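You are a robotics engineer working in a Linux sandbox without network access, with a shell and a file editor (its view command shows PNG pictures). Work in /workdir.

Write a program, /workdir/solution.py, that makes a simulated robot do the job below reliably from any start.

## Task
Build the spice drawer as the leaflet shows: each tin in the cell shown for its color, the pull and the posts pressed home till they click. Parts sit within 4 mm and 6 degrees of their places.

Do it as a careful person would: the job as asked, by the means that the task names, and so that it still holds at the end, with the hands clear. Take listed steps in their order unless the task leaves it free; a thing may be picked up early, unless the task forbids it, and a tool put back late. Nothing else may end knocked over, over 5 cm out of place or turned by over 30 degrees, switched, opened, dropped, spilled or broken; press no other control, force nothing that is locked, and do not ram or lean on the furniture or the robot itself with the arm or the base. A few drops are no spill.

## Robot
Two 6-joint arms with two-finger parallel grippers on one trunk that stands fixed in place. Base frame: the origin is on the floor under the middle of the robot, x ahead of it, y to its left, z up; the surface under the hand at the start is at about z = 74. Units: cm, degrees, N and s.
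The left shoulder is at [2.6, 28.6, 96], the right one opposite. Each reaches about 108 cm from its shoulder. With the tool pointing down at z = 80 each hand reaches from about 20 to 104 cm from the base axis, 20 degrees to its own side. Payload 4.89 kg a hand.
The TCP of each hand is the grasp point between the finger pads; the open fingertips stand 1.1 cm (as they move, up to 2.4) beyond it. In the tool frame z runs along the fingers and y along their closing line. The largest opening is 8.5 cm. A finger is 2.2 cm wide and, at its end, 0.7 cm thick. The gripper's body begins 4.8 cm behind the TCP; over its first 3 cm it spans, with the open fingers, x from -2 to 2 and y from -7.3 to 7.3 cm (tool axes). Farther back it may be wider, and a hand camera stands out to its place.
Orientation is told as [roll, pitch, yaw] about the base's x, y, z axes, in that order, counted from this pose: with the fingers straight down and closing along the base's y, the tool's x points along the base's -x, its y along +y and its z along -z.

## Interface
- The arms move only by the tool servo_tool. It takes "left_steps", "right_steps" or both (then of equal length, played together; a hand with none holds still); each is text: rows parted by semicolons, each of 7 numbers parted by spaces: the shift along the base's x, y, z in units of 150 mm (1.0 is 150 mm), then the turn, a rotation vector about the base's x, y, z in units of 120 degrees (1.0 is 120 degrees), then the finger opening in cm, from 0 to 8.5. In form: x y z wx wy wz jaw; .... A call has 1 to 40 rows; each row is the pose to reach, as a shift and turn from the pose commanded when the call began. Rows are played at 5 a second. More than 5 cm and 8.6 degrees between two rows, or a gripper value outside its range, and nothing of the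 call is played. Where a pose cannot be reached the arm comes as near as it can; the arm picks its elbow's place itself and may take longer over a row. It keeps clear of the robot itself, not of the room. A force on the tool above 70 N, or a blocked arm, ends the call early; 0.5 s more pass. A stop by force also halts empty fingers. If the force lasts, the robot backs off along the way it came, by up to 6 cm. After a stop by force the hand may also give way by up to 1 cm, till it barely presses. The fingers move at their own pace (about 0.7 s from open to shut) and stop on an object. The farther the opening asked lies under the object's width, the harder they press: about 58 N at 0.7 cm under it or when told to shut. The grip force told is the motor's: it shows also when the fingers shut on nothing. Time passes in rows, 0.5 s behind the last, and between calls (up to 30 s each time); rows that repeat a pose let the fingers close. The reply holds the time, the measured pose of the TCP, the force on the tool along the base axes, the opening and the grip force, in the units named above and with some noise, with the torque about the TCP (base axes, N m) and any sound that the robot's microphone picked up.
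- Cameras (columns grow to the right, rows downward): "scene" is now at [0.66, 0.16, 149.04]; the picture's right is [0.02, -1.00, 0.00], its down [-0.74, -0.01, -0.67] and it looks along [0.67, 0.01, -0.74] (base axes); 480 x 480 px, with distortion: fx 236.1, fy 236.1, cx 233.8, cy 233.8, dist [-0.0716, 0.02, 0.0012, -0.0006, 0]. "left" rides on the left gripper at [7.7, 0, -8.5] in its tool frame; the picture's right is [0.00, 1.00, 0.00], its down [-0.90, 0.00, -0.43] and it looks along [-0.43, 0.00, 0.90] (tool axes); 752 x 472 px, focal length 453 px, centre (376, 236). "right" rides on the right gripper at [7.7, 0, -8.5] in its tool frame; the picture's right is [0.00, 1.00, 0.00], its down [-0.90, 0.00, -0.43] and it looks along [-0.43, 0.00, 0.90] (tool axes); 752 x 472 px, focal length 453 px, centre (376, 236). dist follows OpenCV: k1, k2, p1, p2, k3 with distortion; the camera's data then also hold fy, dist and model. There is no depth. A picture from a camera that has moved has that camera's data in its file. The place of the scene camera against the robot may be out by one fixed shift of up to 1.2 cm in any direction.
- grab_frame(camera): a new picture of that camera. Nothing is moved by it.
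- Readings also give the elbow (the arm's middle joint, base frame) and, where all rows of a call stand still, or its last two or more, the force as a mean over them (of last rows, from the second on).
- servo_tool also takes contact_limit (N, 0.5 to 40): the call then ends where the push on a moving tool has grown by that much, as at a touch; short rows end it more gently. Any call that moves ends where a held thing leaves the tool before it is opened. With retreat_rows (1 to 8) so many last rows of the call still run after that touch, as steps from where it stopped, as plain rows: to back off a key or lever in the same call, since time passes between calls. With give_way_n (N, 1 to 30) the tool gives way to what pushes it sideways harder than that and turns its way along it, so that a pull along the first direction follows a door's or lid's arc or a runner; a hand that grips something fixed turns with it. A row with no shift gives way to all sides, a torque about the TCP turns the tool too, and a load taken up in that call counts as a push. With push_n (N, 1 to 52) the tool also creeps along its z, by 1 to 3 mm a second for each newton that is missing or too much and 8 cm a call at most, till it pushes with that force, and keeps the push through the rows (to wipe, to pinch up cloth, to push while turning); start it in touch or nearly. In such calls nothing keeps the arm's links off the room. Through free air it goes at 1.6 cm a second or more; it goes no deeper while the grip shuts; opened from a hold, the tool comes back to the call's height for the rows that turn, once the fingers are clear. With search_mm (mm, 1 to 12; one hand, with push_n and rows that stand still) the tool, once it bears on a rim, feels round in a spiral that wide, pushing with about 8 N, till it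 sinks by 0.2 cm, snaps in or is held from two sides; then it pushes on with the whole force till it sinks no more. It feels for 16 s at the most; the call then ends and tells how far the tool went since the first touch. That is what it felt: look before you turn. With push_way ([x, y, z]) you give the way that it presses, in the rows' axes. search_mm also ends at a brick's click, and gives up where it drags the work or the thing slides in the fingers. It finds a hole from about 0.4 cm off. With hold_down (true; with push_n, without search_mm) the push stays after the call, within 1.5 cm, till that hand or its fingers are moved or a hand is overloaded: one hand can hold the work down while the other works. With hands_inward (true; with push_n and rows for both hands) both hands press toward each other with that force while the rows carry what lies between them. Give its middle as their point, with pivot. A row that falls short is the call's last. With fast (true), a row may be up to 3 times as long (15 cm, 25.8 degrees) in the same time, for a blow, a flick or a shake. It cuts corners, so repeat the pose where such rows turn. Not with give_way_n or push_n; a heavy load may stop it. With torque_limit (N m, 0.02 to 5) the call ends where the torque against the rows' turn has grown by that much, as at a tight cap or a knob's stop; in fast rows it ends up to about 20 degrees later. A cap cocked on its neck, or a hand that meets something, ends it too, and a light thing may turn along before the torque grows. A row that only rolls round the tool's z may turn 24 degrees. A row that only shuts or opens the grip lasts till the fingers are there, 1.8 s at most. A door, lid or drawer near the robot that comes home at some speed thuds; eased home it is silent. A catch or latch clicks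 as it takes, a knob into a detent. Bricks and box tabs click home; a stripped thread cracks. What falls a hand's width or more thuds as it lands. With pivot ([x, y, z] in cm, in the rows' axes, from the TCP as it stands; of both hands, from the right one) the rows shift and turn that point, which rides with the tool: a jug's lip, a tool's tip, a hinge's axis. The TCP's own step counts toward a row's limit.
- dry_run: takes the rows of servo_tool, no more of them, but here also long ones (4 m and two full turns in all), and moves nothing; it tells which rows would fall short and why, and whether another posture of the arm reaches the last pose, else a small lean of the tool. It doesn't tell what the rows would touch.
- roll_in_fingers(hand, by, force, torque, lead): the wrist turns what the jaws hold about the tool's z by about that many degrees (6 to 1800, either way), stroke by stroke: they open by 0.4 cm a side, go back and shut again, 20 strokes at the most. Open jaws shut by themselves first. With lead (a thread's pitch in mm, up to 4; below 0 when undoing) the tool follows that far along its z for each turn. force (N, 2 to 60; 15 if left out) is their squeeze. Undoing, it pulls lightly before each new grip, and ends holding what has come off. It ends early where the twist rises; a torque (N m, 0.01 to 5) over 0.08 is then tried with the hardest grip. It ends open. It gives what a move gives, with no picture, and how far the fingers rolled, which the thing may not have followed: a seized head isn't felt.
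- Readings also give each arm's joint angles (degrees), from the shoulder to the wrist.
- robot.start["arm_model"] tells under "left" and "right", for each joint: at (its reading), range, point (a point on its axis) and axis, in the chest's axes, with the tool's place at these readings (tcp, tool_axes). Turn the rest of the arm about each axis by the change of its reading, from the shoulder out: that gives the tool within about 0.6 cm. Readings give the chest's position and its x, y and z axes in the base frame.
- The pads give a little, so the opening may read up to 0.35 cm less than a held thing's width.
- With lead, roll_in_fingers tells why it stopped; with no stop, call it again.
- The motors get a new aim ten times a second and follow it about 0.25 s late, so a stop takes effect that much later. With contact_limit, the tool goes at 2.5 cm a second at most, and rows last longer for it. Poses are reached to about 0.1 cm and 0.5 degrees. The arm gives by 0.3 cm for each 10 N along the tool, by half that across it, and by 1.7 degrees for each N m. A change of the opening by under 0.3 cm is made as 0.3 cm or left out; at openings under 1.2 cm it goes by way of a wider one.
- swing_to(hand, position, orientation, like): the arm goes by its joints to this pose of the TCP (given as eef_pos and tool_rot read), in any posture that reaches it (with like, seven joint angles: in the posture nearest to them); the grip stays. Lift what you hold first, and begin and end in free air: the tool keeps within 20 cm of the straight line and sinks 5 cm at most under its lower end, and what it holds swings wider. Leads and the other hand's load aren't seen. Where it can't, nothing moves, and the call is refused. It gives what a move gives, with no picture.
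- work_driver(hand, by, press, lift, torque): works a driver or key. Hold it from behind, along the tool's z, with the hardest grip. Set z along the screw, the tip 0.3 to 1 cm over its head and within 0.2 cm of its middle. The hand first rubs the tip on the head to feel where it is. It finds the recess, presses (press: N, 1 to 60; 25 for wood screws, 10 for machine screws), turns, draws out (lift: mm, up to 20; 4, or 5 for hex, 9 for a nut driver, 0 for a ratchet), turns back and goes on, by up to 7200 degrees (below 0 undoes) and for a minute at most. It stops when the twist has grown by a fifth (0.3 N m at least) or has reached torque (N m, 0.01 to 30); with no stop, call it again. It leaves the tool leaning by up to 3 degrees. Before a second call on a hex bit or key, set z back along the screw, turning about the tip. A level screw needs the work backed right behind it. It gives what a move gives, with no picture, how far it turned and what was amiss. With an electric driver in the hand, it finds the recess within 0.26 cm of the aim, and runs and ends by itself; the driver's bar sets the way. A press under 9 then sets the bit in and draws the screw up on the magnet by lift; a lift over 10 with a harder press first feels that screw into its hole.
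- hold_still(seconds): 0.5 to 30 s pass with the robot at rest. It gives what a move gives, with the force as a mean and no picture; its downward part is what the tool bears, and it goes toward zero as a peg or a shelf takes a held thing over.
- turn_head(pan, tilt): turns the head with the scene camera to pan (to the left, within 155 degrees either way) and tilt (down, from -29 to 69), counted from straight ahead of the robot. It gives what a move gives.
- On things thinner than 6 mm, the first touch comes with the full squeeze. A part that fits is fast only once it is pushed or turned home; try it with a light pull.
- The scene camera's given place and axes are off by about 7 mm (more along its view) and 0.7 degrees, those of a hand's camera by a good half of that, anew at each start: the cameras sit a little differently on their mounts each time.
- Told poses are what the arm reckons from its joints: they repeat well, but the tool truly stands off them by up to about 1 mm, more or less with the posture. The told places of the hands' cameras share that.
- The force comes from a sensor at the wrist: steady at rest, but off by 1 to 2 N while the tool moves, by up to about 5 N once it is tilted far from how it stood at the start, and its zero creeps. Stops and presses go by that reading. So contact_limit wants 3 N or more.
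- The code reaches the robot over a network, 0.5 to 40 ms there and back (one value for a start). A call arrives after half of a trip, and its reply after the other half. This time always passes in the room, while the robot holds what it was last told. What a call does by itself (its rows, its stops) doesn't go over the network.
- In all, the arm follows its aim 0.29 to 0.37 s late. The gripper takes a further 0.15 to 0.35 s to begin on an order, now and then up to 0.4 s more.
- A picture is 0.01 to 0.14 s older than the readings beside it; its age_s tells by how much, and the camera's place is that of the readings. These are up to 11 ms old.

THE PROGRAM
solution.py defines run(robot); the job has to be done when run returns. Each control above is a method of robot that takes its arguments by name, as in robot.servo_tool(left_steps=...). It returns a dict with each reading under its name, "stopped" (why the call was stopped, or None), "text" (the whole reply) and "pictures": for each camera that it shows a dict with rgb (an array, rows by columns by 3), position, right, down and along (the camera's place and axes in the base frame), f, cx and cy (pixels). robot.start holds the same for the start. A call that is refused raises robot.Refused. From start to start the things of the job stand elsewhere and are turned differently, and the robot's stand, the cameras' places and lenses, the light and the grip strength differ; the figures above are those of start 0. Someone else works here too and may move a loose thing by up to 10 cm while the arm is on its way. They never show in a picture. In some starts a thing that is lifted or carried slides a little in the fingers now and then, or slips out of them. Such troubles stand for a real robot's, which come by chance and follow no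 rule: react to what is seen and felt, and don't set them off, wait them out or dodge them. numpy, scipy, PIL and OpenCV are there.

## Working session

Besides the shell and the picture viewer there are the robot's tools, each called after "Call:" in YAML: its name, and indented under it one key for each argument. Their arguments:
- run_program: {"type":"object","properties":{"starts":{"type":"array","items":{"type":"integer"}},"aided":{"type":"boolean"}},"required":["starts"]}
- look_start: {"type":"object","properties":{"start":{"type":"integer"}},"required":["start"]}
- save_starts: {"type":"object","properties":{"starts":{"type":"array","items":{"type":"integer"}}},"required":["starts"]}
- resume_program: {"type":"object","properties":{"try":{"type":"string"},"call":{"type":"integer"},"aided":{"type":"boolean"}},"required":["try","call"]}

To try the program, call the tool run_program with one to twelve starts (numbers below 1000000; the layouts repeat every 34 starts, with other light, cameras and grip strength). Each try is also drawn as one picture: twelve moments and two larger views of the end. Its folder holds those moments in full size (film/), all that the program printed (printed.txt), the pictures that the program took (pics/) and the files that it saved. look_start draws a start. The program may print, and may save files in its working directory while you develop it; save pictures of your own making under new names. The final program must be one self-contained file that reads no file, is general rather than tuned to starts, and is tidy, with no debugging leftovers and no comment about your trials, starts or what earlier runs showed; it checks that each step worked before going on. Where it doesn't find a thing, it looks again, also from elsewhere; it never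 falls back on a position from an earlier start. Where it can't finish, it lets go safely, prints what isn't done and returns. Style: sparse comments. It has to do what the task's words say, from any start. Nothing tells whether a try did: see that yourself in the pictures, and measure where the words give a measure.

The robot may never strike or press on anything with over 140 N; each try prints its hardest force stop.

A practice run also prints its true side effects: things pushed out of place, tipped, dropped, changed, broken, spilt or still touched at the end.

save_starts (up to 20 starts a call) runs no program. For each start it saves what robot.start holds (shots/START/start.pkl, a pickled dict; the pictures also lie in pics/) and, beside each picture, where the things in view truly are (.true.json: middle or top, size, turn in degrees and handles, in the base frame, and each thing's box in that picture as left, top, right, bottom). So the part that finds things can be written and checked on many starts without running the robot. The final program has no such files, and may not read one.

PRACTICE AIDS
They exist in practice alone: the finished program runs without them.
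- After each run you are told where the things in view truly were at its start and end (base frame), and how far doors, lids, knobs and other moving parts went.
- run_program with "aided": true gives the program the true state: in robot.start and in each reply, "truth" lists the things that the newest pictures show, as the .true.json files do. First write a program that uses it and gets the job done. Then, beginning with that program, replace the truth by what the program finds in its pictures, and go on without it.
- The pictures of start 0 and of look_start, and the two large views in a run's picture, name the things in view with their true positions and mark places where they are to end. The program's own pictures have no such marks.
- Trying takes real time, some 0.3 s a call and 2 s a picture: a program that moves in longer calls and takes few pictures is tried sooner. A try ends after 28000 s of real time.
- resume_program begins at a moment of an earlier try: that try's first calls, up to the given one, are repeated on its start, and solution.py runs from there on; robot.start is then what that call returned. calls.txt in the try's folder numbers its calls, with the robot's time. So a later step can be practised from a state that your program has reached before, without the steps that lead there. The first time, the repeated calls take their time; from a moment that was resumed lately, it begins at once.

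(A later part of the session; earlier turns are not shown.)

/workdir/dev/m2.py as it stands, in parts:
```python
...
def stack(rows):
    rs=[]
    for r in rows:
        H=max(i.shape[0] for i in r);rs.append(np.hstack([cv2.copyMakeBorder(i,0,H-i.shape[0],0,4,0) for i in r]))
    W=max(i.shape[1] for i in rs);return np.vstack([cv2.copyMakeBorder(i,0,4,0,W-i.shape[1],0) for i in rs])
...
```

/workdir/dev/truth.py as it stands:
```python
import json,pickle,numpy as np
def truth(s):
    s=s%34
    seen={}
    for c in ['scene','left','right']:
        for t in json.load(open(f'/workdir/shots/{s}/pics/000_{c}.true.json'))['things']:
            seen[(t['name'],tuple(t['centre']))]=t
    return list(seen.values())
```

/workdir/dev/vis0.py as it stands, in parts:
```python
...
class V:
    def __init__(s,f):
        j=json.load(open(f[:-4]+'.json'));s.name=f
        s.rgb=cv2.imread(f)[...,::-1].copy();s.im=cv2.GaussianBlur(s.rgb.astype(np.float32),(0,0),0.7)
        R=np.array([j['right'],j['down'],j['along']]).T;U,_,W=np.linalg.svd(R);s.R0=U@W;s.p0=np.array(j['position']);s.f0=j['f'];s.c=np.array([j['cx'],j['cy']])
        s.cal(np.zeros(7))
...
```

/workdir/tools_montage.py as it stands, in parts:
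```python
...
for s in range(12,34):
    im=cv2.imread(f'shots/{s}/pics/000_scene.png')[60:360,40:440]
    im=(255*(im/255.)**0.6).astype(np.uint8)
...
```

View /workdir/tmp/v.png

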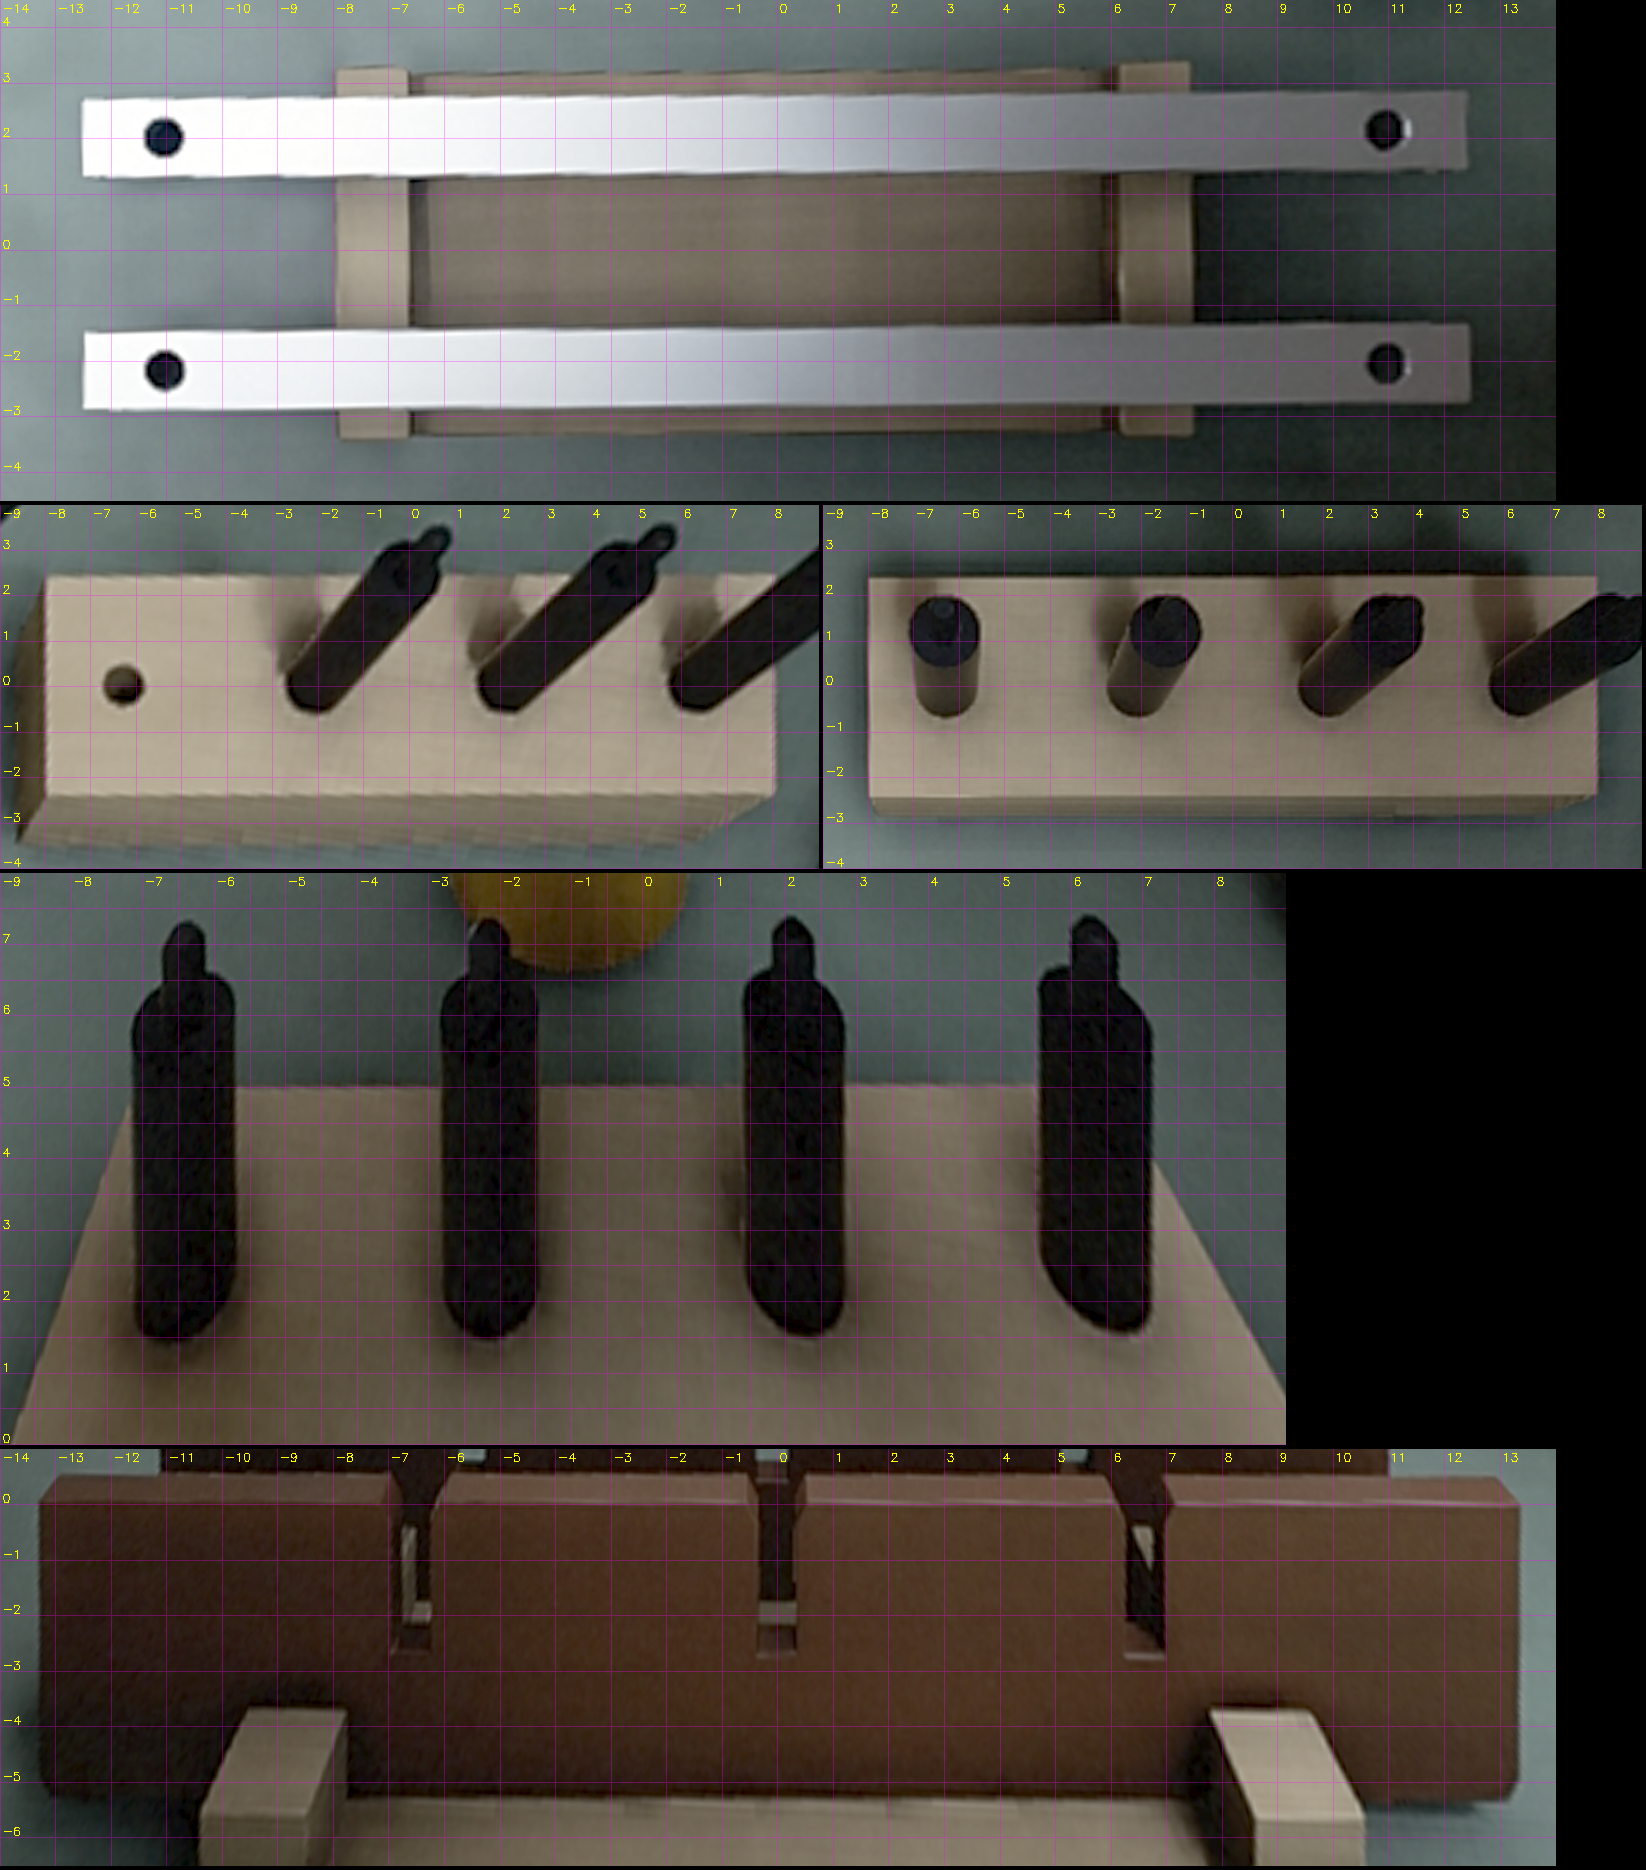

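```bash
cd /workdir; cat > dev/m4.py <<'E'
import sys; sys.path.insert(0,'dev')
from vis0 import *
from truth import *
def srays(f):
    j=json.load(open(f));R=np.array([j['right'],j['down'],j['along']]).T
    K=np.array([[j['f'],0,j['cx']],[0,j['fy'],j['cy']],[0,0,1]])
    return j,R,K
j,R,K=srays('runs/005_start8/pics/004_scene.json')
def at(q,z):
    u=cv2.undistortPoints(np.array([[q]],float)/1.6,K,np.array(j['dist'],float))[0,0];r=R@np.append(u,1);p=np.array(j['position']);return p+r*(z-p[2])/r[2]
print('floor/wall',at((330,578),0),at((385,617),0))
print('table corner near right',at((335,461),74),'far right',at((180,372),74))
# rectified scene views at table height
ims=[]
for s in [2,4,11,13,16,19,20,28,31,33,25,7]:
    j,R,K=srays(f'shots/{s}/pics/000_scene.json');im=cv2.imread(f'shots/{s}/pics/000_scene.png')
    xs=np.arange(135,35,-0.3);ys=np.arange(80,-90,-0.3);P=np.stack(np.broadcast_arrays(xs[:,None],ys[None],74.),-1)
    if s==19: P=P@Rot.from_euler('z',-40,degrees=True).as_matrix().T
    Q=(P-j['position'])@R;q=cv2.projectPoints(Q.reshape(-1,3),np.zeros(3),np.zeros(3),K,np.array(j['dist'],float))[0].reshape(len(xs),len(ys),2).astype(np.float32)
    o=(255*(cv2.remap(im,q[...,0],q[...,1],cv2.INTER_CUBIC)/255.)**0.5).astype(np.uint8)
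    for y in(-40,-50,-60,-70): cv2.line(o,(int((80-y)/.3),0),(int((80-y)/.3),12),(0,255,255));cv2.putText(o,str(-y),(int((80-y)/.3)-8,24),0,.4,(0,255,255))
    cv2.putText(o,str(s),(3,15),0,.5,(0,255,255))
    for t in truth(s):
        c=np.array(t['centre'])
        if s==19: c=Rot.from_euler('z',40,degrees=True).apply(c)
        if 'tin' in t['name']: cv2.circle(o,(int((80-c[1])/.3),int((135-c[0])/.3)),9,(255,0,255))
    ims.append(o)
cv2.imwrite('tmp/v.png',np.vstack([np.hstack(ims[i:i+3]) for i in range(0,12,3)]))
E
python3 dev/m4.py
```

```text
floor/wall [ 62.932 -59.33    0.   ] [ 37.975 -61.567   0.   ]
table corner near right [ 51.864 -56.769  74.   ] far right [119.432 -51.561  74.   ]
```

View /workdir/tmp/v.png

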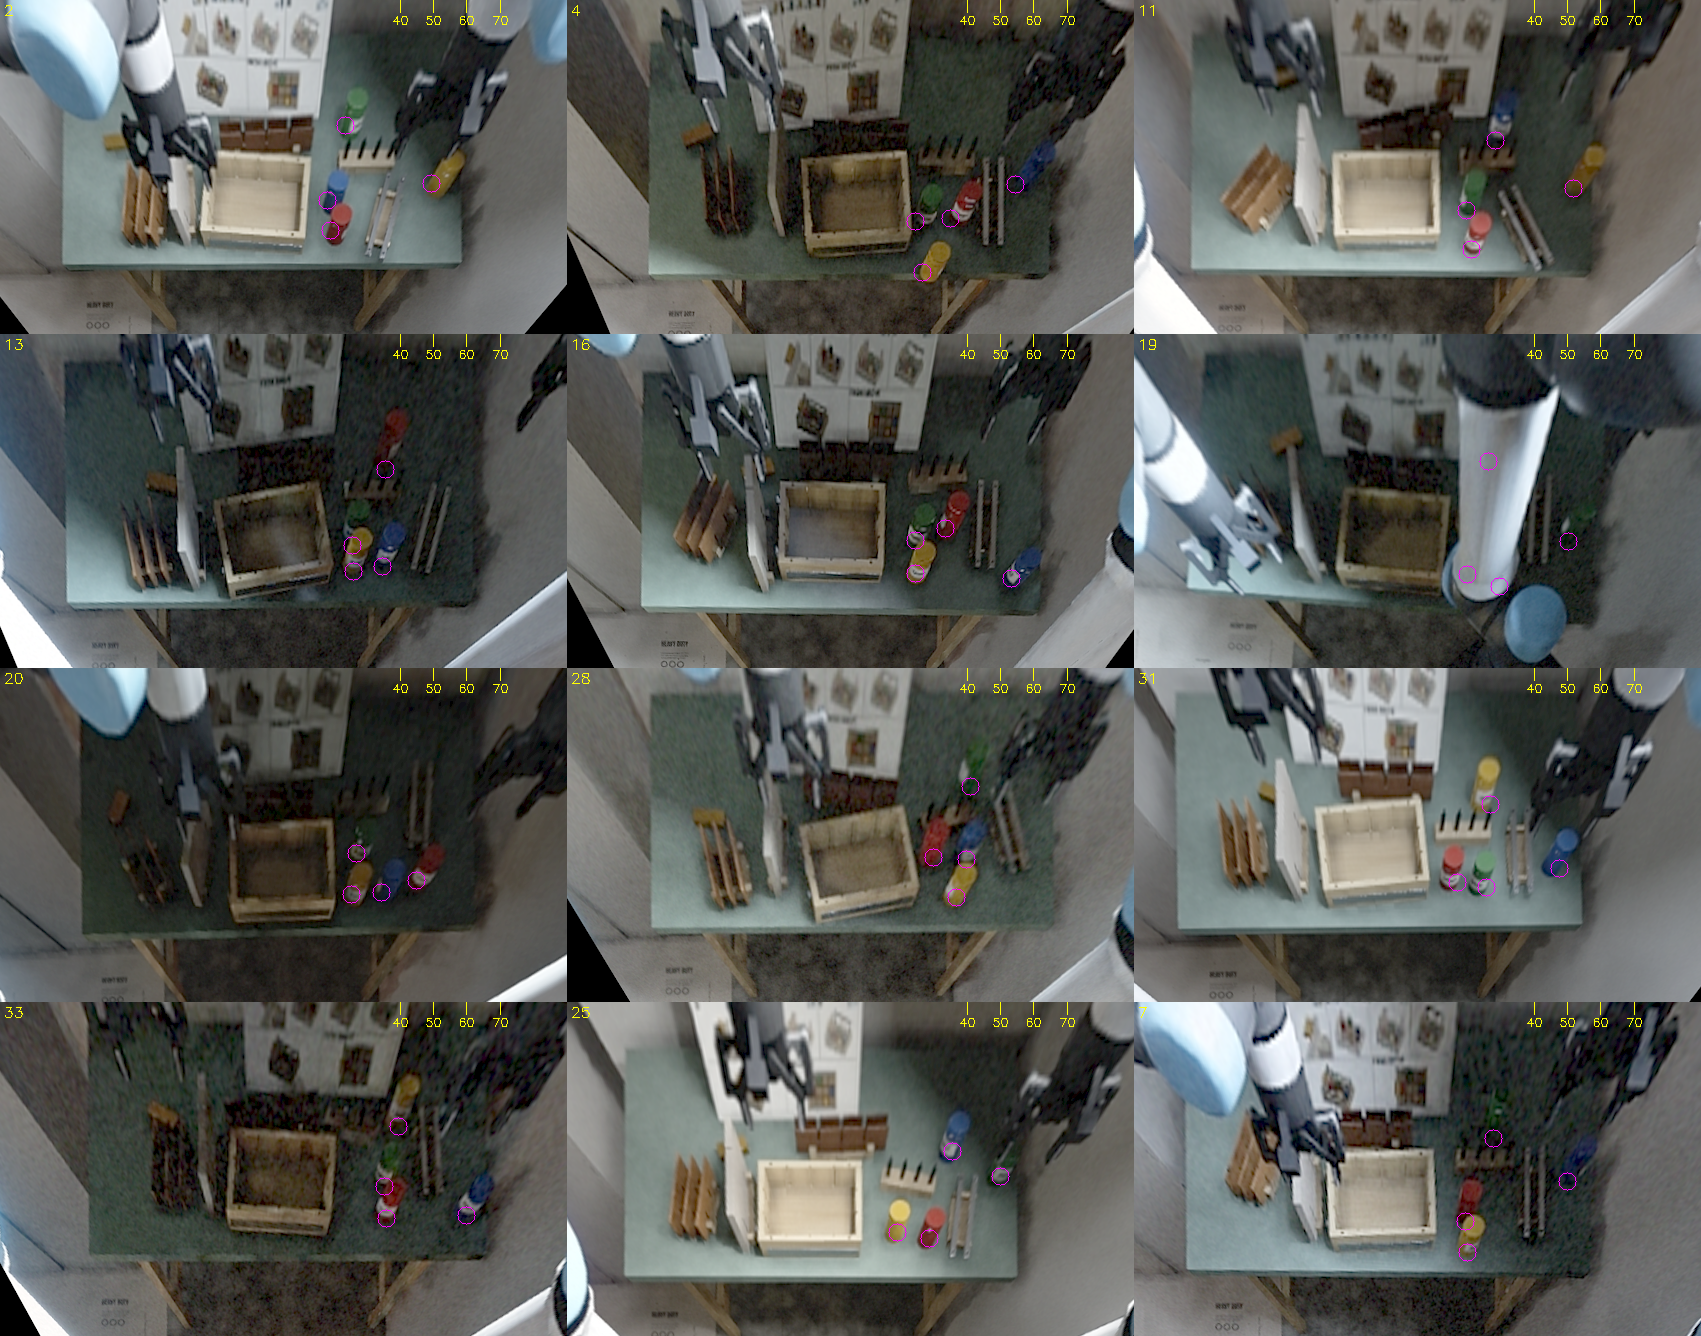

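```bash
cd /workdir; mkdir -p src; cat > dev/t_table.py <<'E'
import sys; sys.path.insert(0,'dev')
from truth import *
import cv2,time
from scipy.spatial.transform import Rotation as Rot
def project(pic,P):
    R=np.array([pic['right'],pic['down'],pic['along']]).T
    Q=(P-pic['position'])@R;z=np.maximum(Q[...,2],1e-3);x,y=Q[...,0]/z,Q[...,1]/z
    k1,k2,p1,p2,k3=pic['dist'];r2=x*x+y*y;g=1+k1*r2+k2*r2**2+k3*r2**3
    u=x*g+2*p1*x*y+p2*(r2+2*x*x);v=y*g+p1*(r2+2*y*y)+2*p2*x*y
    return np.stack([u*pic['f']+pic['cx']-.5,v*pic['fy']+pic['cy']-.5],-1).astype(np.float32)
def find(pic):
    im=cv2.GaussianBlur(pic['rgb'].astype(np.float32),(0,0),1.0)
    L=np.log(im+6);green=L[...,1]-0.8*L[...,0]-0.2*L[...,2]
    green=np.clip(green-np.median(green),-0.02,0.12)
    best=(-1,)
    a=np.arange(20,150,1.);b=np.arange(-110,110,1.)
    for yaw in np.arange(-70,70.1,1):
        c,s=np.cos(np.radians(yaw)),np.sin(np.radians(yaw))
        P=np.stack(np.broadcast_arrays(a[:,None]*c-b*s,a[:,None]*s+b*c,74.),-1)
        q=project(pic,P);m=cv2.remap(green,q[...,0],q[...,1],cv2.INTER_LINEAR)
        box=lambda w,h:cv2.boxFilter(m,-1,(w,h),normalize=False,borderType=cv2.BORDER_CONSTANT)
        mid=box(121,71)
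        sc=(mid-box(109,59))*2-(box(133,83)-mid)*2+0.25*mid
        i,j=np.unravel_index(sc.argmax(),sc.shape)
        if sc[i,j]>best[0]: best=(sc[i,j],yaw,P[i,j])
    return best,green
ims=[]
for s in range(34):
    pic=pickle.load(open(f'shots/{s}/start.pkl','rb'))['pictures']['scene']
    t=time.time();(sc,yaw,c),g=find(pic)
    R=Rot.from_euler('z',yaw,degrees=True).as_matrix()
    T=truth(s);loc=lambda n:np.array([R.T@(np.array(t['centre'])-c) for t in T if n in t['name']])
    print(s,round(sc),yaw,c.round(1),'box',loc('box')[0,:2].round(1),'tin y',loc('tin')[:,1].min().round(1),'rail y',loc('gallery')[:,1].min().round(1),round(time.time()-t,2))
    im=(255*(pic['rgb'][...,::-1]/255.)**0.6).astype(np.uint8).copy()
    C=np.array([[-35,-60,0],[35,-60,0],[35,60,0],[-35,60,0.]])
    P=np.concatenate([np.linspace(C[i],C[(i+1)%4],10) for i in range(4)])@R.T+c
    cv2.polylines(im,[project(pic,P).round().astype(np.int32)],True,(0,0,255))
    ims.append(im[100:370,40:440])
ims+=[ims[0]*0]
cv2.imwrite('tmp/v.png',np.vstack([np.hstack(ims[i:i+5]) for i in range(0,35,5)]))
E
python3 dev/t_table.py
```

```text
0 377 0.0 [85.  2. 74.] box [-15.3   1.2] tin y -30.6 rail y -45.4 0.21
1 450 1.0 [88.   3.5 74. ] box [-19.3   1.1] tin y -31.8 rail y -47.4 0.22
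2 424 0.0 [89.  1. 74.] box [-16.1   3.7] tin y -50.3 rail y -36.4 0.24
3 434 0.0 [87.  3. 74.] box [-16.6  -2.1] tin y -48.7 rail y -45.7 0.22
4 477 0.0 [87. -5. 74.] box [-17.1   1.3] tin y -49.4 rail y -40.9 0.22
5 483 0.0 [88.  4. 74.] box [-19.    0.3] tin y -53.1 rail y -45.7 0.18
6 495 0.0 [87.  4. 74.] box [-18.9   0.8] tin y -51.1 rail y -44.3 0.21
7 415 0.0 [88.  4. 74.] box [-18.1   1.2] tin y -54.1 rail y -44.9 0.18
8 530 0.0 [85.  2. 74.] box [-15.4   2.9] tin y -43.4 rail y -42.9 0.17
9 442 1.0 [87.   3.5 74. ] box [-17.1   1.5] tin y -54.0 rail y -45.5 0.17
10 460 0.0 [87.  4. 74.] box [-19.8  -0.3] tin y -35.0 rail y -48.3 0.17
11 498 -1.0 [87.1  2.5 74. ] box [-17.5   2.1] tin y -54.3 rail y -40.8 0.18
12 347 0.0 [87.  4. 74.] box [-17.1   0.3] tin y -53.2 rail y -45.0 0.17
13 404 1.0 [88.  -0.5 74. ] box [-21.2  -1.5] tin y -35.2 rail y -49.1 0.19
14 506 0.0 [86. -1. 74.] box [-15.7  -0.1] tin y -33.5 rail y -49.2 0.18
15 496 1.0 [92.9  5.6 74. ] box [-18.    0.3] tin y -34.2 rail y -50.6 0.17
16 507 -1.0 [86.  -2.5 74. ] box [-14.    3.5] tin y -51.1 rail y -44.0 0.17
17 426 1.0 [85.   1.5 74. ] box [-18.    0.3] tin y -50.4 rail y -42.2 0.18
18 502 1.0 [91.1 -2.4 74. ] box [-18.    1.8] tin y -34.1 rail y -44.9 0.17
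19 354 -46.0 [ 66.9 -54.9  74. ] box [-18.1  -1.5] tin y -52.3 rail y -44.7 0.18
20 341 2.0 [89.2 -3.9 74. ] box [-17.2   1.3] tin y -40.4 rail y -42.9 0.19
21 487 0.0 [89. -3. 74.] box [-20.6   6. ] tin y -29.8 rail y -47.7 0.17
22 434 0.0 [87. -1. 74.] box [-18.4   0. ] tin y -33.8 rail y -49.5 0.18
23 480 1.0 [93.   2.6 74. ] box [-16.8   3.2] tin y -34.0 rail y -45.8 0.18
24 450 -1.0 [86.1  2.5 74. ] box [-17.2  -4.6] tin y -39.6 rail y -47.0 0.17
25 514 0.0 [86.  3. 74.] box [-16.1   3.4] tin y -53.0 rail y -44.4 0.17
26 487 0.0 [90.  3. 74.] box [-13.6   0.6] tin y -35.5 rail y -45.4 0.18
27 460 0.0 [88.  3. 74.] box [-16.1   1.4] tin y -32.5 rail y -45.3 0.17
28 515 1.0 [91.1 -5.4 74. ] box [-18.7  -2.2] tin y -35.6 rail y -49.1 0.2
29 446 -1.0 [89.9 -4.6 74. ] box [-17.6   2.8] tin y -40.1 rail y -42.3 0.18
30 488 0.0 [86. -1. 74.] box [-14.1  -0.3] tin y -52.4 rail y -44.5 0.21
31 540 1.0 [90.9  6.6 74. ] box [-15.2  -1. ] tin y -53.9 rail y -46.5 0.19
32 455 0.0 [87.  1. 74.] box [-18.4   3.9] tin y -49.0 rail y -41.3 0.21
33 463 1.0 [92.1 -6.4 74. ] box [-16.3   1.5] tin y -53.2 rail y -44.2 0.2
```

View /workdir/tmp/v.png

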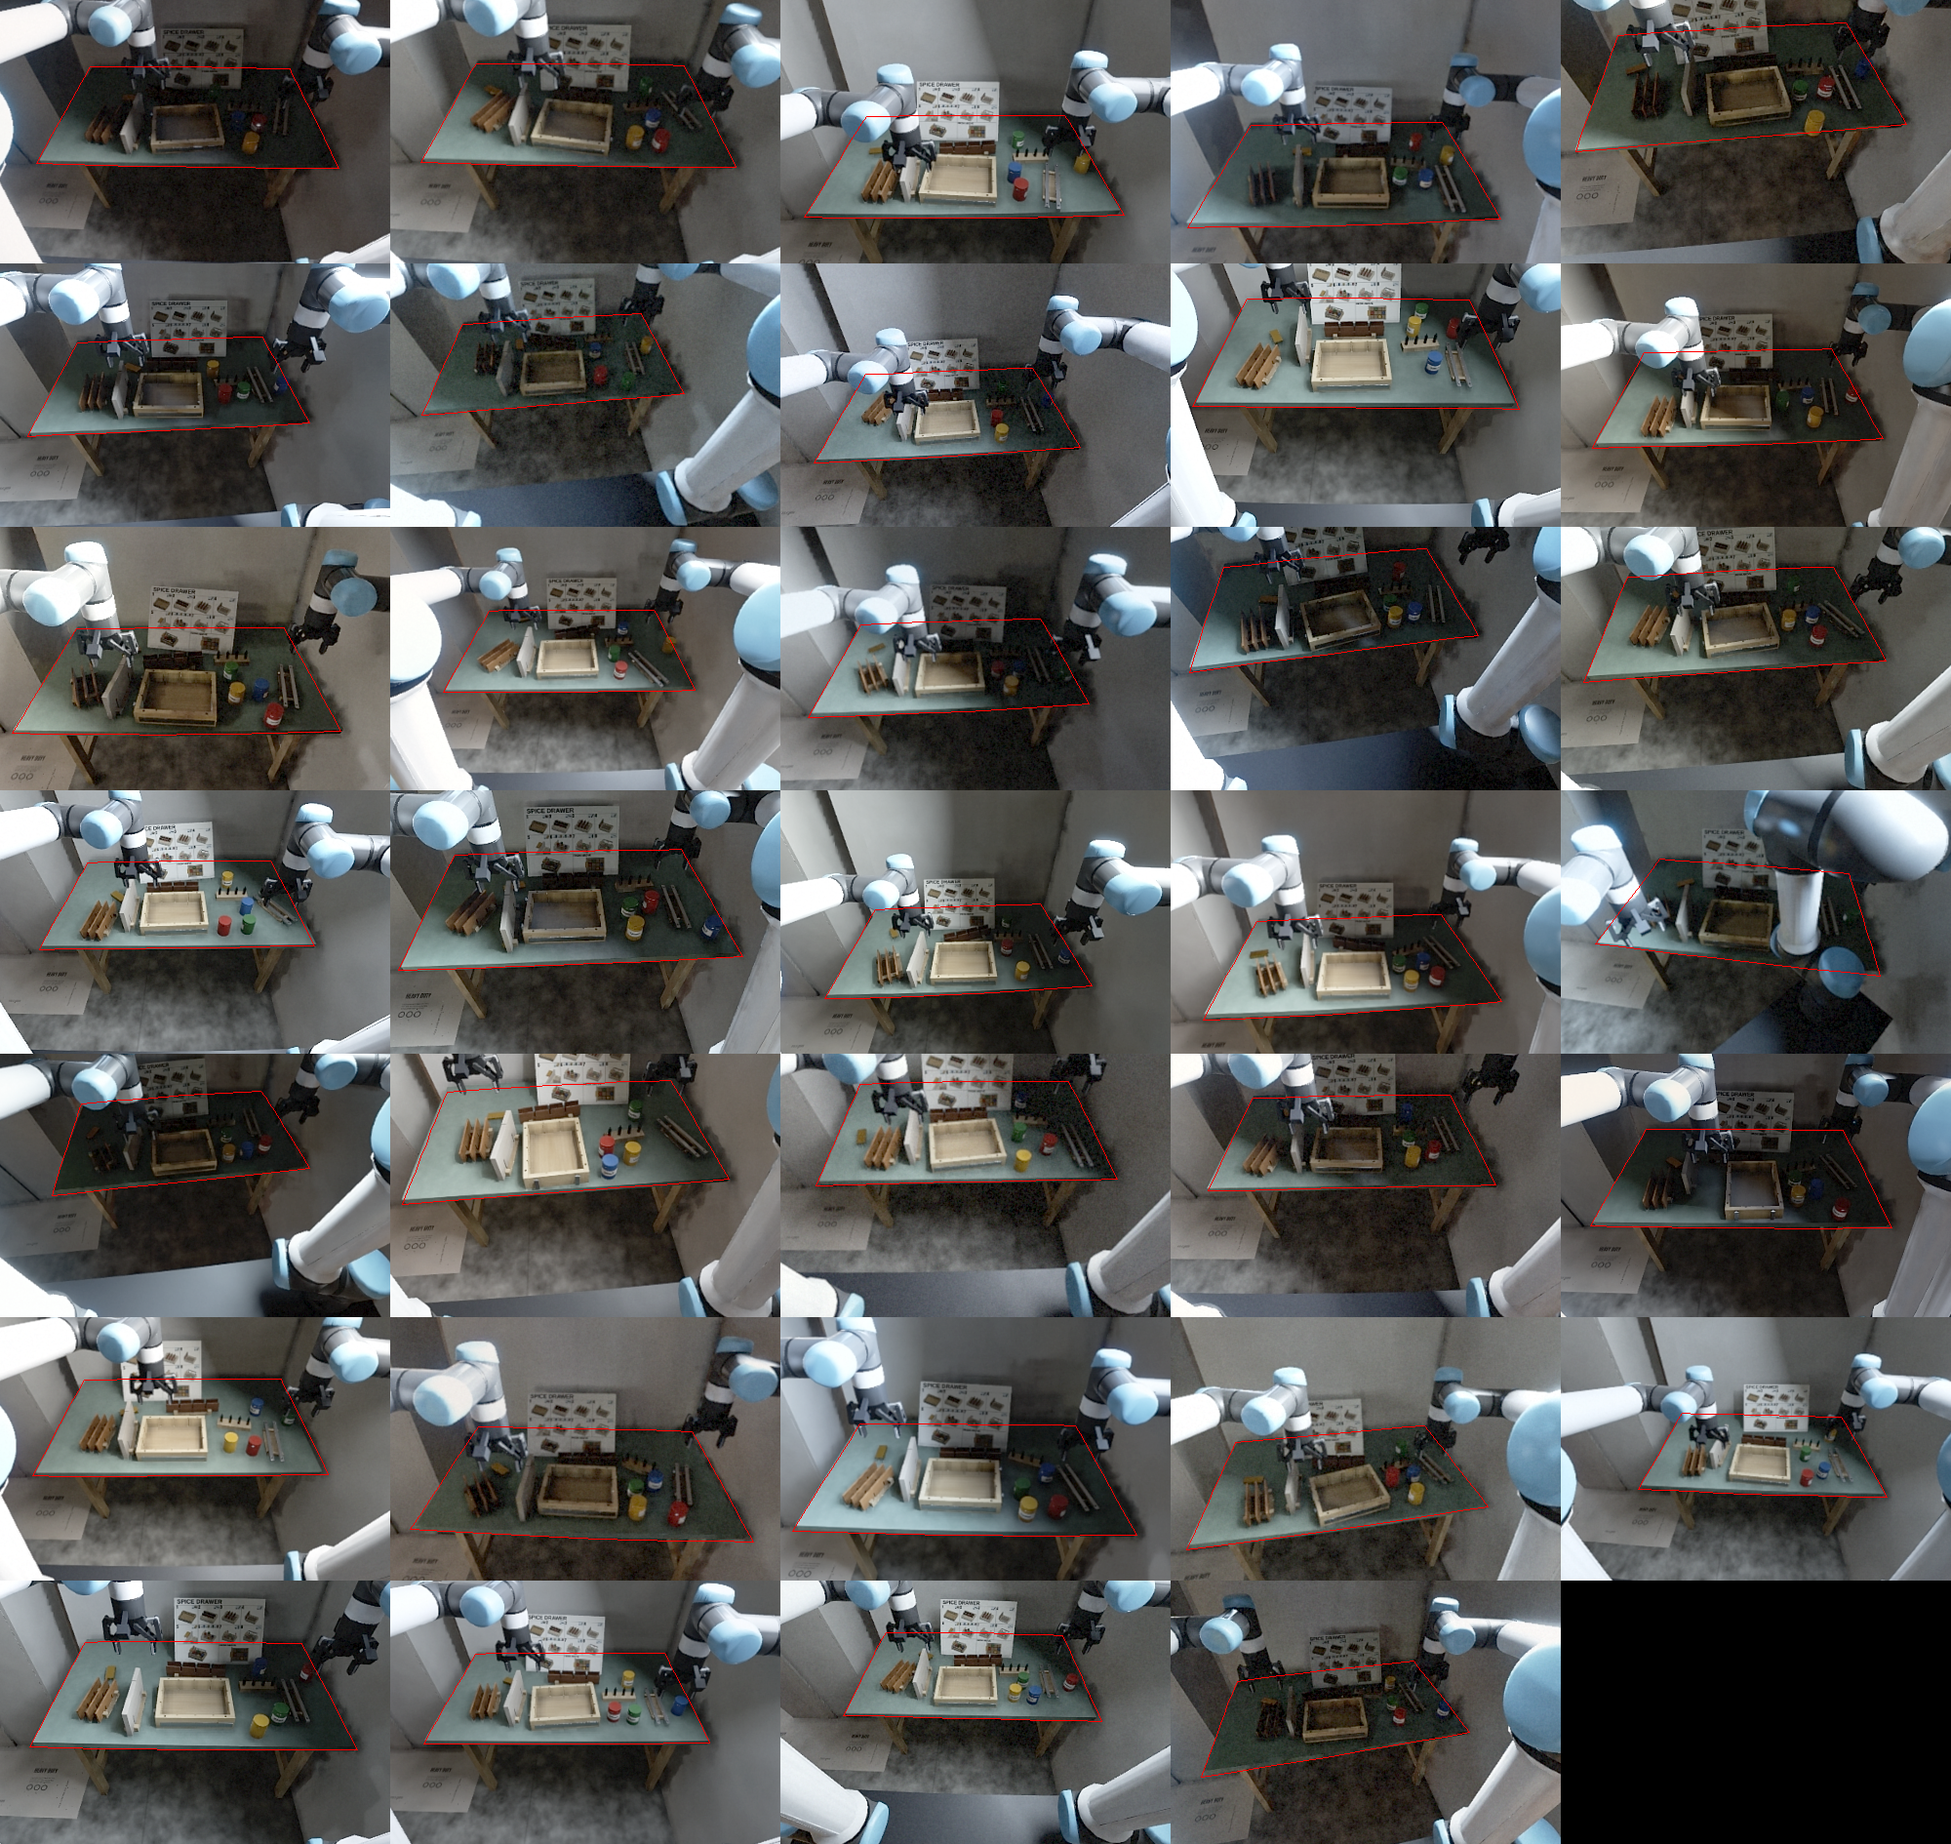

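```bash
cd /workdir; cat > src/10_geom.py <<'E'
"""Builds the spice drawer: dividers, front, pull, tins, posts and rails, in the leaflet's order.

Units are cm, degrees and N. Poses are 4 x 4 matrices in the base frame. A part's frame lies in the
middle of its top face, with x along its length.
"""
import itertools
from functools import lru_cache

import cv2
import numpy as np
from scipy.spatial.transform import Rotation

TABLE_Z = 74.0
DOWN = np.diag([-1.0, 1.0, -1.0, 1.0])


class Trouble(Exception):
    """A step did not work."""


def pose(p=(0, 0, 0), yaw=0.0, pitch=0.0, roll=0.0):
    a, b, c = np.radians([yaw, pitch, roll])
    ca, sa, cb, sb, cc, sc = np.cos(a), np.sin(a), np.cos(b), np.sin(b), np.cos(c), np.sin(c)
    return np.array([[ca * cb, ca * sb * sc - sa * cc, ca * sb * cc + sa * sc, p[0]],
                     [sa * cb, sa * sb * sc + ca * cc, sa * sb * cc - ca * sc, p[1]],
                     [-sb, cb * sc, cb * cc, p[2]],
                     [0, 0, 0, 1.0]])


def angles(T):
    """Yaw, pitch and roll of a pose."""
    return np.degrees([np.arctan2(T[1, 0], T[0, 0]), np.arcsin(np.clip(-T[2, 0], -1, 1)),
                       np.arctan2(T[2, 1], T[2, 2])])


def tool(p, yaw=0.0, pitch=0.0, roll=0.0):
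    return pose(p, yaw, pitch, roll) @ DOWN


def inv(T):
    out = np.eye(4)
    out[:3, :3] = T[:3, :3].T
    out[:3, 3] = -T[:3, 3] @ T[:3, :3]
    return out


def apply(T, points):
    return np.asarray(points) @ T[:3, :3].T + T[:3, 3]


def shifted(T, by):
    out = T.copy()
    out[:3, 3] += by
    return out


def raised(T, height):
    return shifted(T, (0, 0, height))


def twist(v):
    """The pose for a shift v[:3] and a rotation vector v[3:6]."""
    out = np.eye(4)
    out[:3, :3] = cv2.Rodrigues(np.radians(np.asarray(v[3:6], float)))[0]
    out[:3, 3] = v[:3]
    return out


def untwist(T):
    return np.r_[T[:3, 3], Rotation.from_matrix(T[:3, :3]).as_rotvec(degrees=True)]


def gap(A, B):
    """Distance and angle between two poses."""
    cosine = (np.sum(A[:3, :3] * B[:3, :3]) - 1) / 2
    return np.linalg.norm(A[:3, 3] - B[:3, 3]), np.degrees(np.arccos(np.clip(cosine, -1, 1)))


def wrap(angle, period=360.0):
    return (angle + period / 2) % period - period / 2


def block(x, y, z):
    """A solid from its three ranges: middle, half sizes and whether it is round."""
    ranges = np.sort(np.array([x, y, z], float))
    return np.r_[ranges.mean(1), np.ptp(ranges, axis=1) / 2, 0]


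def rod(radius, z, at=(0, 0)):
    return np.r_[at, np.mean(z), radius, radius, abs(z[1] - z[0]) / 2, 1]


class Solids:
    """Blocks and upright rods, each set with its own pose."""

    def __init__(self, placed):
        self.frames = np.array([inv(T @ pose(s[:3])) for T, solids in placed for s in solids]).reshape(-1, 4, 4)
        rows = np.array([s for _, solids in placed for s in solids]).reshape(-1, 7)
        self.half, self.round = rows[:, 3:6], rows[:, 6] > 0

    def local(self, points):
        return points @ self.frames[:, :3, :3].transpose(0, 2, 1) + self.frames[:, None, :3, 3]

    def distance(self, points):
        q = np.abs(self.local(points))
        q[self.round, :, 0] = np.hypot(q[self.round, :, 0], q[self.round, :, 1])
        q[self.round, :, 1] = 0
        q -= self.half[:, None]
        x, y, z = q[..., 0], q[..., 1], q[..., 2]
        outside = np.sqrt(np.maximum(x, 0) ** 2 + np.maximum(y, 0) ** 2 + np.maximum(z, 0) ** 2)
        return (outside + np.minimum(np.maximum(np.maximum(x, y), z), 0)).min(0, initial=np.inf)

    def hides(self, eye, points, shrink=0.03):
        """Which of the points can't be seen from the eye."""
        origin = self.local(eye[None])
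        ray = self.local(points) - origin
        ray[np.abs(ray) < 1e-9] = 1e-9
        half = self.half[:, None] - shrink
        ends = np.stack([(-half - origin) / ray, (half - origin) / ray])
        enter, leave = ends.min(0), ends.max(0)
        o, r = origin[self.round, :, :2], ray[self.round, :, :2]
        a, b, c = (r * r).sum(2), (o * r).sum(2), (o * o).sum(2) - half[self.round, :, 0] ** 2
        root = np.sqrt(np.maximum(b * b - a * c, 0))
        enter[self.round, :, 0], leave[self.round, :, 0] = (-b - root) / a, (-b + root) / a
        return (np.maximum(enter.max(2), 0) < np.minimum(leave.min(2), 1)).any(0)
E
cat > src/40_arm.py <<'E'
# ---------------------------------------------------------------- arms

UPPER_ARM, FOREARM, SHOULDER_OUT, WRIST_OUT, WRIST_LINK, HAND_LENGTH = 42.5, 39.2, 13.8, 13.4, 10.0, 24.2
WIDE = 8.5


def fingertip(jaw):
    """How far the fingertips stand beyond the TCP at this opening."""
    return 2.4 - 5.7 * (1 - np.sqrt(1 - ((jaw / 2 - 0.6) / 5.7) ** 2))


@lru_cache(maxsize=None)
def hand_spheres(jaw):
    """Spheres (x, y, z, radius) that fill the gripper, in the tool frame."""
    tip, half = fingertip(jaw), jaw / 2
    out = []
    for s in (1, -1):
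        out += [(x, s * (half + 0.35), tip - z, 0.35) for x in (-0.75, -0.25, 0.25, 0.75)
                for z in (0.35, 0.9, 1.5, 2.2, 3.0)]
        out += [(0, s * (half + 0.8), tip - z, 0.7) for z in (1.3, 2.0, 2.7)]
        out += [(x, s * (half + y), tip - z, 0.8) for x in (-0.6, 0.6)
                for y, z in ((1.0, 4.0), (2.1, 4.2), (3.1, 4.7))]
        knuckle, root = np.array([half + 3.0, tip - 4.8]), np.array([5.4, -7.5])
        for k in (0.25, 0.5, 0.75, 1.0):
            y, z = knuckle + k * (root - knuckle)
            out += [(0, s * y, z, 1.4), (0, s * (y - 2.4), z, 2.0)]
    out += [(0, 0, -z, 4.2) for z in (9.5, 12, 15, 18, 21, 24, 27)]
    out += [(8.2, 0, -9.3, 2.2), (5.5, 0, -10.5, 1.4), (-4.4, 0, -8.0, 1.8), (-4.4, 0, -10.0, 1.8)]
    return np.array(out)


class Arm:
    def __init__(self, robot, name):
        self.robot, self.name = robot, name
        self.side = 1 if name == "left" else -1
        self.base = np.add(robot.start["chest position"], robot.start["arm_model"][name]["point"][0])
        self.ranges = np.array(robot.start["arm_model"][name]["range"])[[0, 1, 3, 4, 5, 6]]
        self.read(robot.start)
        self.jaw = WIDE

    def read(self, reply):
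        roll, pitch, yaw = reply[self.name + "_tool_rot"]
        self.now = tool(reply[self.name + "_eef_pos"], yaw, pitch, roll)
        self.force = np.array(reply[self.name + "_contact_force"])
        self.torque = np.array(reply[self.name + "_wrist_torque"])
        self.width = reply[self.name + "_gripper_width"]
        self.stopped, self.text = reply["stopped"], reply["text"]

    def posture(self, T):
        """The arm at a tool pose: cm of stretch to spare, the tool's unwrapped yaw and the links as spheres."""
        along = T[:3, 2]
        wrist = T[:3, 3] - HAND_LENGTH * along - self.base
        radius = np.hypot(wrist[0], wrist[1])
        if radius < WRIST_OUT + 6:
            return None
        heading = np.arctan2(wrist[1], wrist[0]) + self.side * np.arcsin(WRIST_OUT / radius)
        ahead = np.array([np.cos(heading), np.sin(heading), 0])
        left = np.array([-ahead[1], ahead[0], 0])
        link = np.array([-along[2] * left[1], along[2] * left[0], along[0] * left[1] - along[1] * left[0]])
        if np.linalg.norm(link) < 0.3:
            return None
        link /= np.linalg.norm(link)
        end = wrist - WRIST_LINK * link
        stretch = np.hypot(end @ ahead, end[2])
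        spare = UPPER_ARM + FOREARM - stretch
        if spare < 0.2 or stretch < 14:
            return None
        elbow = np.arccos((stretch ** 2 - UPPER_ARM ** 2 - FOREARM ** 2) / (2 * UPPER_ARM * FOREARM))
        lift = np.arctan2(end @ ahead, end[2]) - np.arctan2(FOREARM * np.sin(elbow), UPPER_ARM + FOREARM * np.cos(elbow))
        spin = np.arctan2(-T[:3, 1] @ link, -T[:3, 0] @ link)
        joints = np.degrees([-self.side * heading, lift, elbow, lift + elbow + np.arctan2(link[2], link @ ahead),
                             np.arccos(self.side * along @ left), spin])
        if np.any(joints < self.ranges[:, 0] + 1) or np.any(joints > self.ranges[:, 1] - 3):
            return None
        yaw = angles(T @ DOWN)[0]
        yaw += 360 * round((np.degrees(heading + spin) - yaw) / 360)
        out = self.side * left
        bend = UPPER_ARM * (np.sin(lift) * ahead + np.array([0, 0, np.cos(lift)]))
        fore = end + (WRIST_OUT - 0.7) * out
        links = [(wrist, end - 2 * link, 4.3, 3), (end, fore + 1.5 * out, 4.3, 4), (fore, bend - 0.7 * out, 4.5, 8),
                 (bend + out, bend - (SHOULDER_OUT + 1) * out, 6, 3), (bend - SHOULDER_OUT * out, -SHOULDER_OUT * out, 6, 6)]
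        spheres = [(*(self.base + a + (b - a) * k / n), r) for a, b, r, n in links for k in range(n + 1)]
        return spare, yaw, np.array(spheres)

    def line(self, A, B, step=4.0, turn=7.0):
        """Poses from A to B that turn the way the wrist can."""
        ends = []
        for T in (A, B):
            euler, posture = angles(T @ DOWN), self.posture(T)
            euler[0] = posture[1] if posture else np.nan
            ends.append(np.r_[T[:3, 3], euler])
        a, b = ends
        if np.isnan(a[3] + b[3]):
            a[3] = angles(A @ DOWN)[0]
            b[3] = a[3] + wrap(angles(B @ DOWN)[0] - a[3])
        d = b - a
        n = max(1, int(np.ceil(max(np.linalg.norm(d[:3]) / step, np.linalg.norm(d[3:]) / turn) - 1e-6)))
        return [tool((a + d * k / n)[:3], *(a + d * k / n)[3:]) for k in range(1, n + 1)]

    def rows(self, poses, jaw):
        out = []
        for T in poses:
            turn = Rotation.from_matrix(T[:3, :3] @ self.now[:3, :3].T).as_rotvec(degrees=True)
            out.append(" ".join("%.6f" % v for v in (*(T[:3, 3] - self.now[:3, 3]) / 15, *turn / 120, jaw)))
        return {self.name + "_steps": "; ".join(out)}

    def play(self, poses, jaw=None, **options):
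        """Plays the poses as rows; tells whether the last one was reached without a stop."""
        self.jaw = self.jaw if jaw is None else jaw
        while poses:
            far = [gap(self.now, T)[1] > 165 for T in poses[:40]] + [True]
            n = max(1, far.index(True))
            self.read(self.robot.servo_tool(**self.rows(poses[:n], self.jaw), **options))
            trace(self, poses[n - 1], options)
            distance, angle = gap(self.now, poses[n - 1])
            if self.stopped or distance > 0.6 or angle > 2.5:
                return False
            poses = poses[n:]
        return True

    def move(self, T, jaw=None, step=4.0, rest=0, **options):
        return self.play(self.line(self.now, T, step) + [T] * rest, jaw, **options)

    def grip(self, jaw):
        self.play([self.now] * 2, jaw)
E
cat > dev/trace.py <<'E'
np.set_printoptions(precision=2, suppress=True, linewidth=200)
def trace(arm, T, options):
    e = untwist(pose(arm.now[:3, 3] - T[:3, 3]) @ np.block([[arm.now[:3, :3] @ T[:3, :3].T, np.zeros((3, 1))], [np.zeros((1, 3)), 1]]))
    extra = [l for l in arm.text.split('\n') if not l.startswith(('t:', 'left_', 'right_', 'chest', 'head', 'left joints', 'right joints'))]
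    print('  ', arm.text.split('\n')[0] if arm.text.startswith('t:') else [l for l in arm.text.split('\n') if l.startswith('t:')], arm.name[0], arm.now[:3, 3], angles(arm.now @ DOWN).round(1), 'err', e, 'F', arm.force, 'M', arm.torque, 'w', arm.width, options or '', arm.stopped or '', extra or '')
E
cat > dev/exp1.py <<'E'
def run(robot):
    L,R=Arm(robot,'left'),Arm(robot,'right')
    for A in (L,R):
        print(A.posture(A.now)[:2], robot.start[A.name+'_joint angles'])
    L.move(tool((40,45,110)))
    R.move(tool((75,-40,98),-60,-50),0)
    R.move(tool((75,-75,98),-60,-50),step=1,contact_limit=4)
    print(R.text)
    R.move(tool((75,-35,98),-60,-50))
    R.move(tool((70,0,95),90),rest=2)
    for d in [0.02,0.02,-0.02,-0.02,0.05,-0.05]:
        R.move(shifted(R.now,(d,d,0))@pose(yaw=d*4),rest=1)
        p=robot.grab_frame(camera='right')['pictures']['right'];print(d,p['position'],np.degrees(np.arctan2(p['right'][1],p['right'][0])))
    for i in range(3):
        R.read(robot.hold_still(seconds=0.5));p=robot.grab_frame(camera='right')['pictures']['right'];print(R.now[:3,3],p['position'],np.degrees(np.arctan2(p['right'][1],p['right'][0])))
    # press on the box floor with shut fingers
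    R.move(tool((70,0,80),90))
    R.move(tool((70,0,76),90),step=0.4,contact_limit=4)
    print(R.text)
    R.play([R.now]*2)
    R.play([R.now]*10,push_n=20)
    print(R.text)
    R.play([R.now]*2)
    R.move(raised(R.now,-0.3),step=0.1,rest=2)
    R.move(raised(R.now,-0.3),step=0.1,rest=2)
    R.move(raised(R.now,0.3),step=0.1,rest=2)
    R.move(raised(R.now,2),step=1,rest=2)
    # push the box sideways from inside
    R.move(tool((70,-4,79.5),90))
    R.move(tool((70,-9,79.5),90),step=0.4,contact_limit=15)
    R.move(tool((70,-4,79.5),90))
    R.move(tool((70,-4,95),90))
    # push the long rack sideways
    R.move(tool((86,-12,95),0,-20));R.move(tool((87,-9,78),0,-20));R.move(tool((87,-3,77.5),0,-20),step=0.4,contact_limit=12);R.move(tool((87,-9,78),0,-20));R.move(tool((80,-9,100),0,-20))
E
cat src/10_geom.py src/40_arm.py dev/trace.py dev/exp1.py > solution.py
```

```text
(no output)
```

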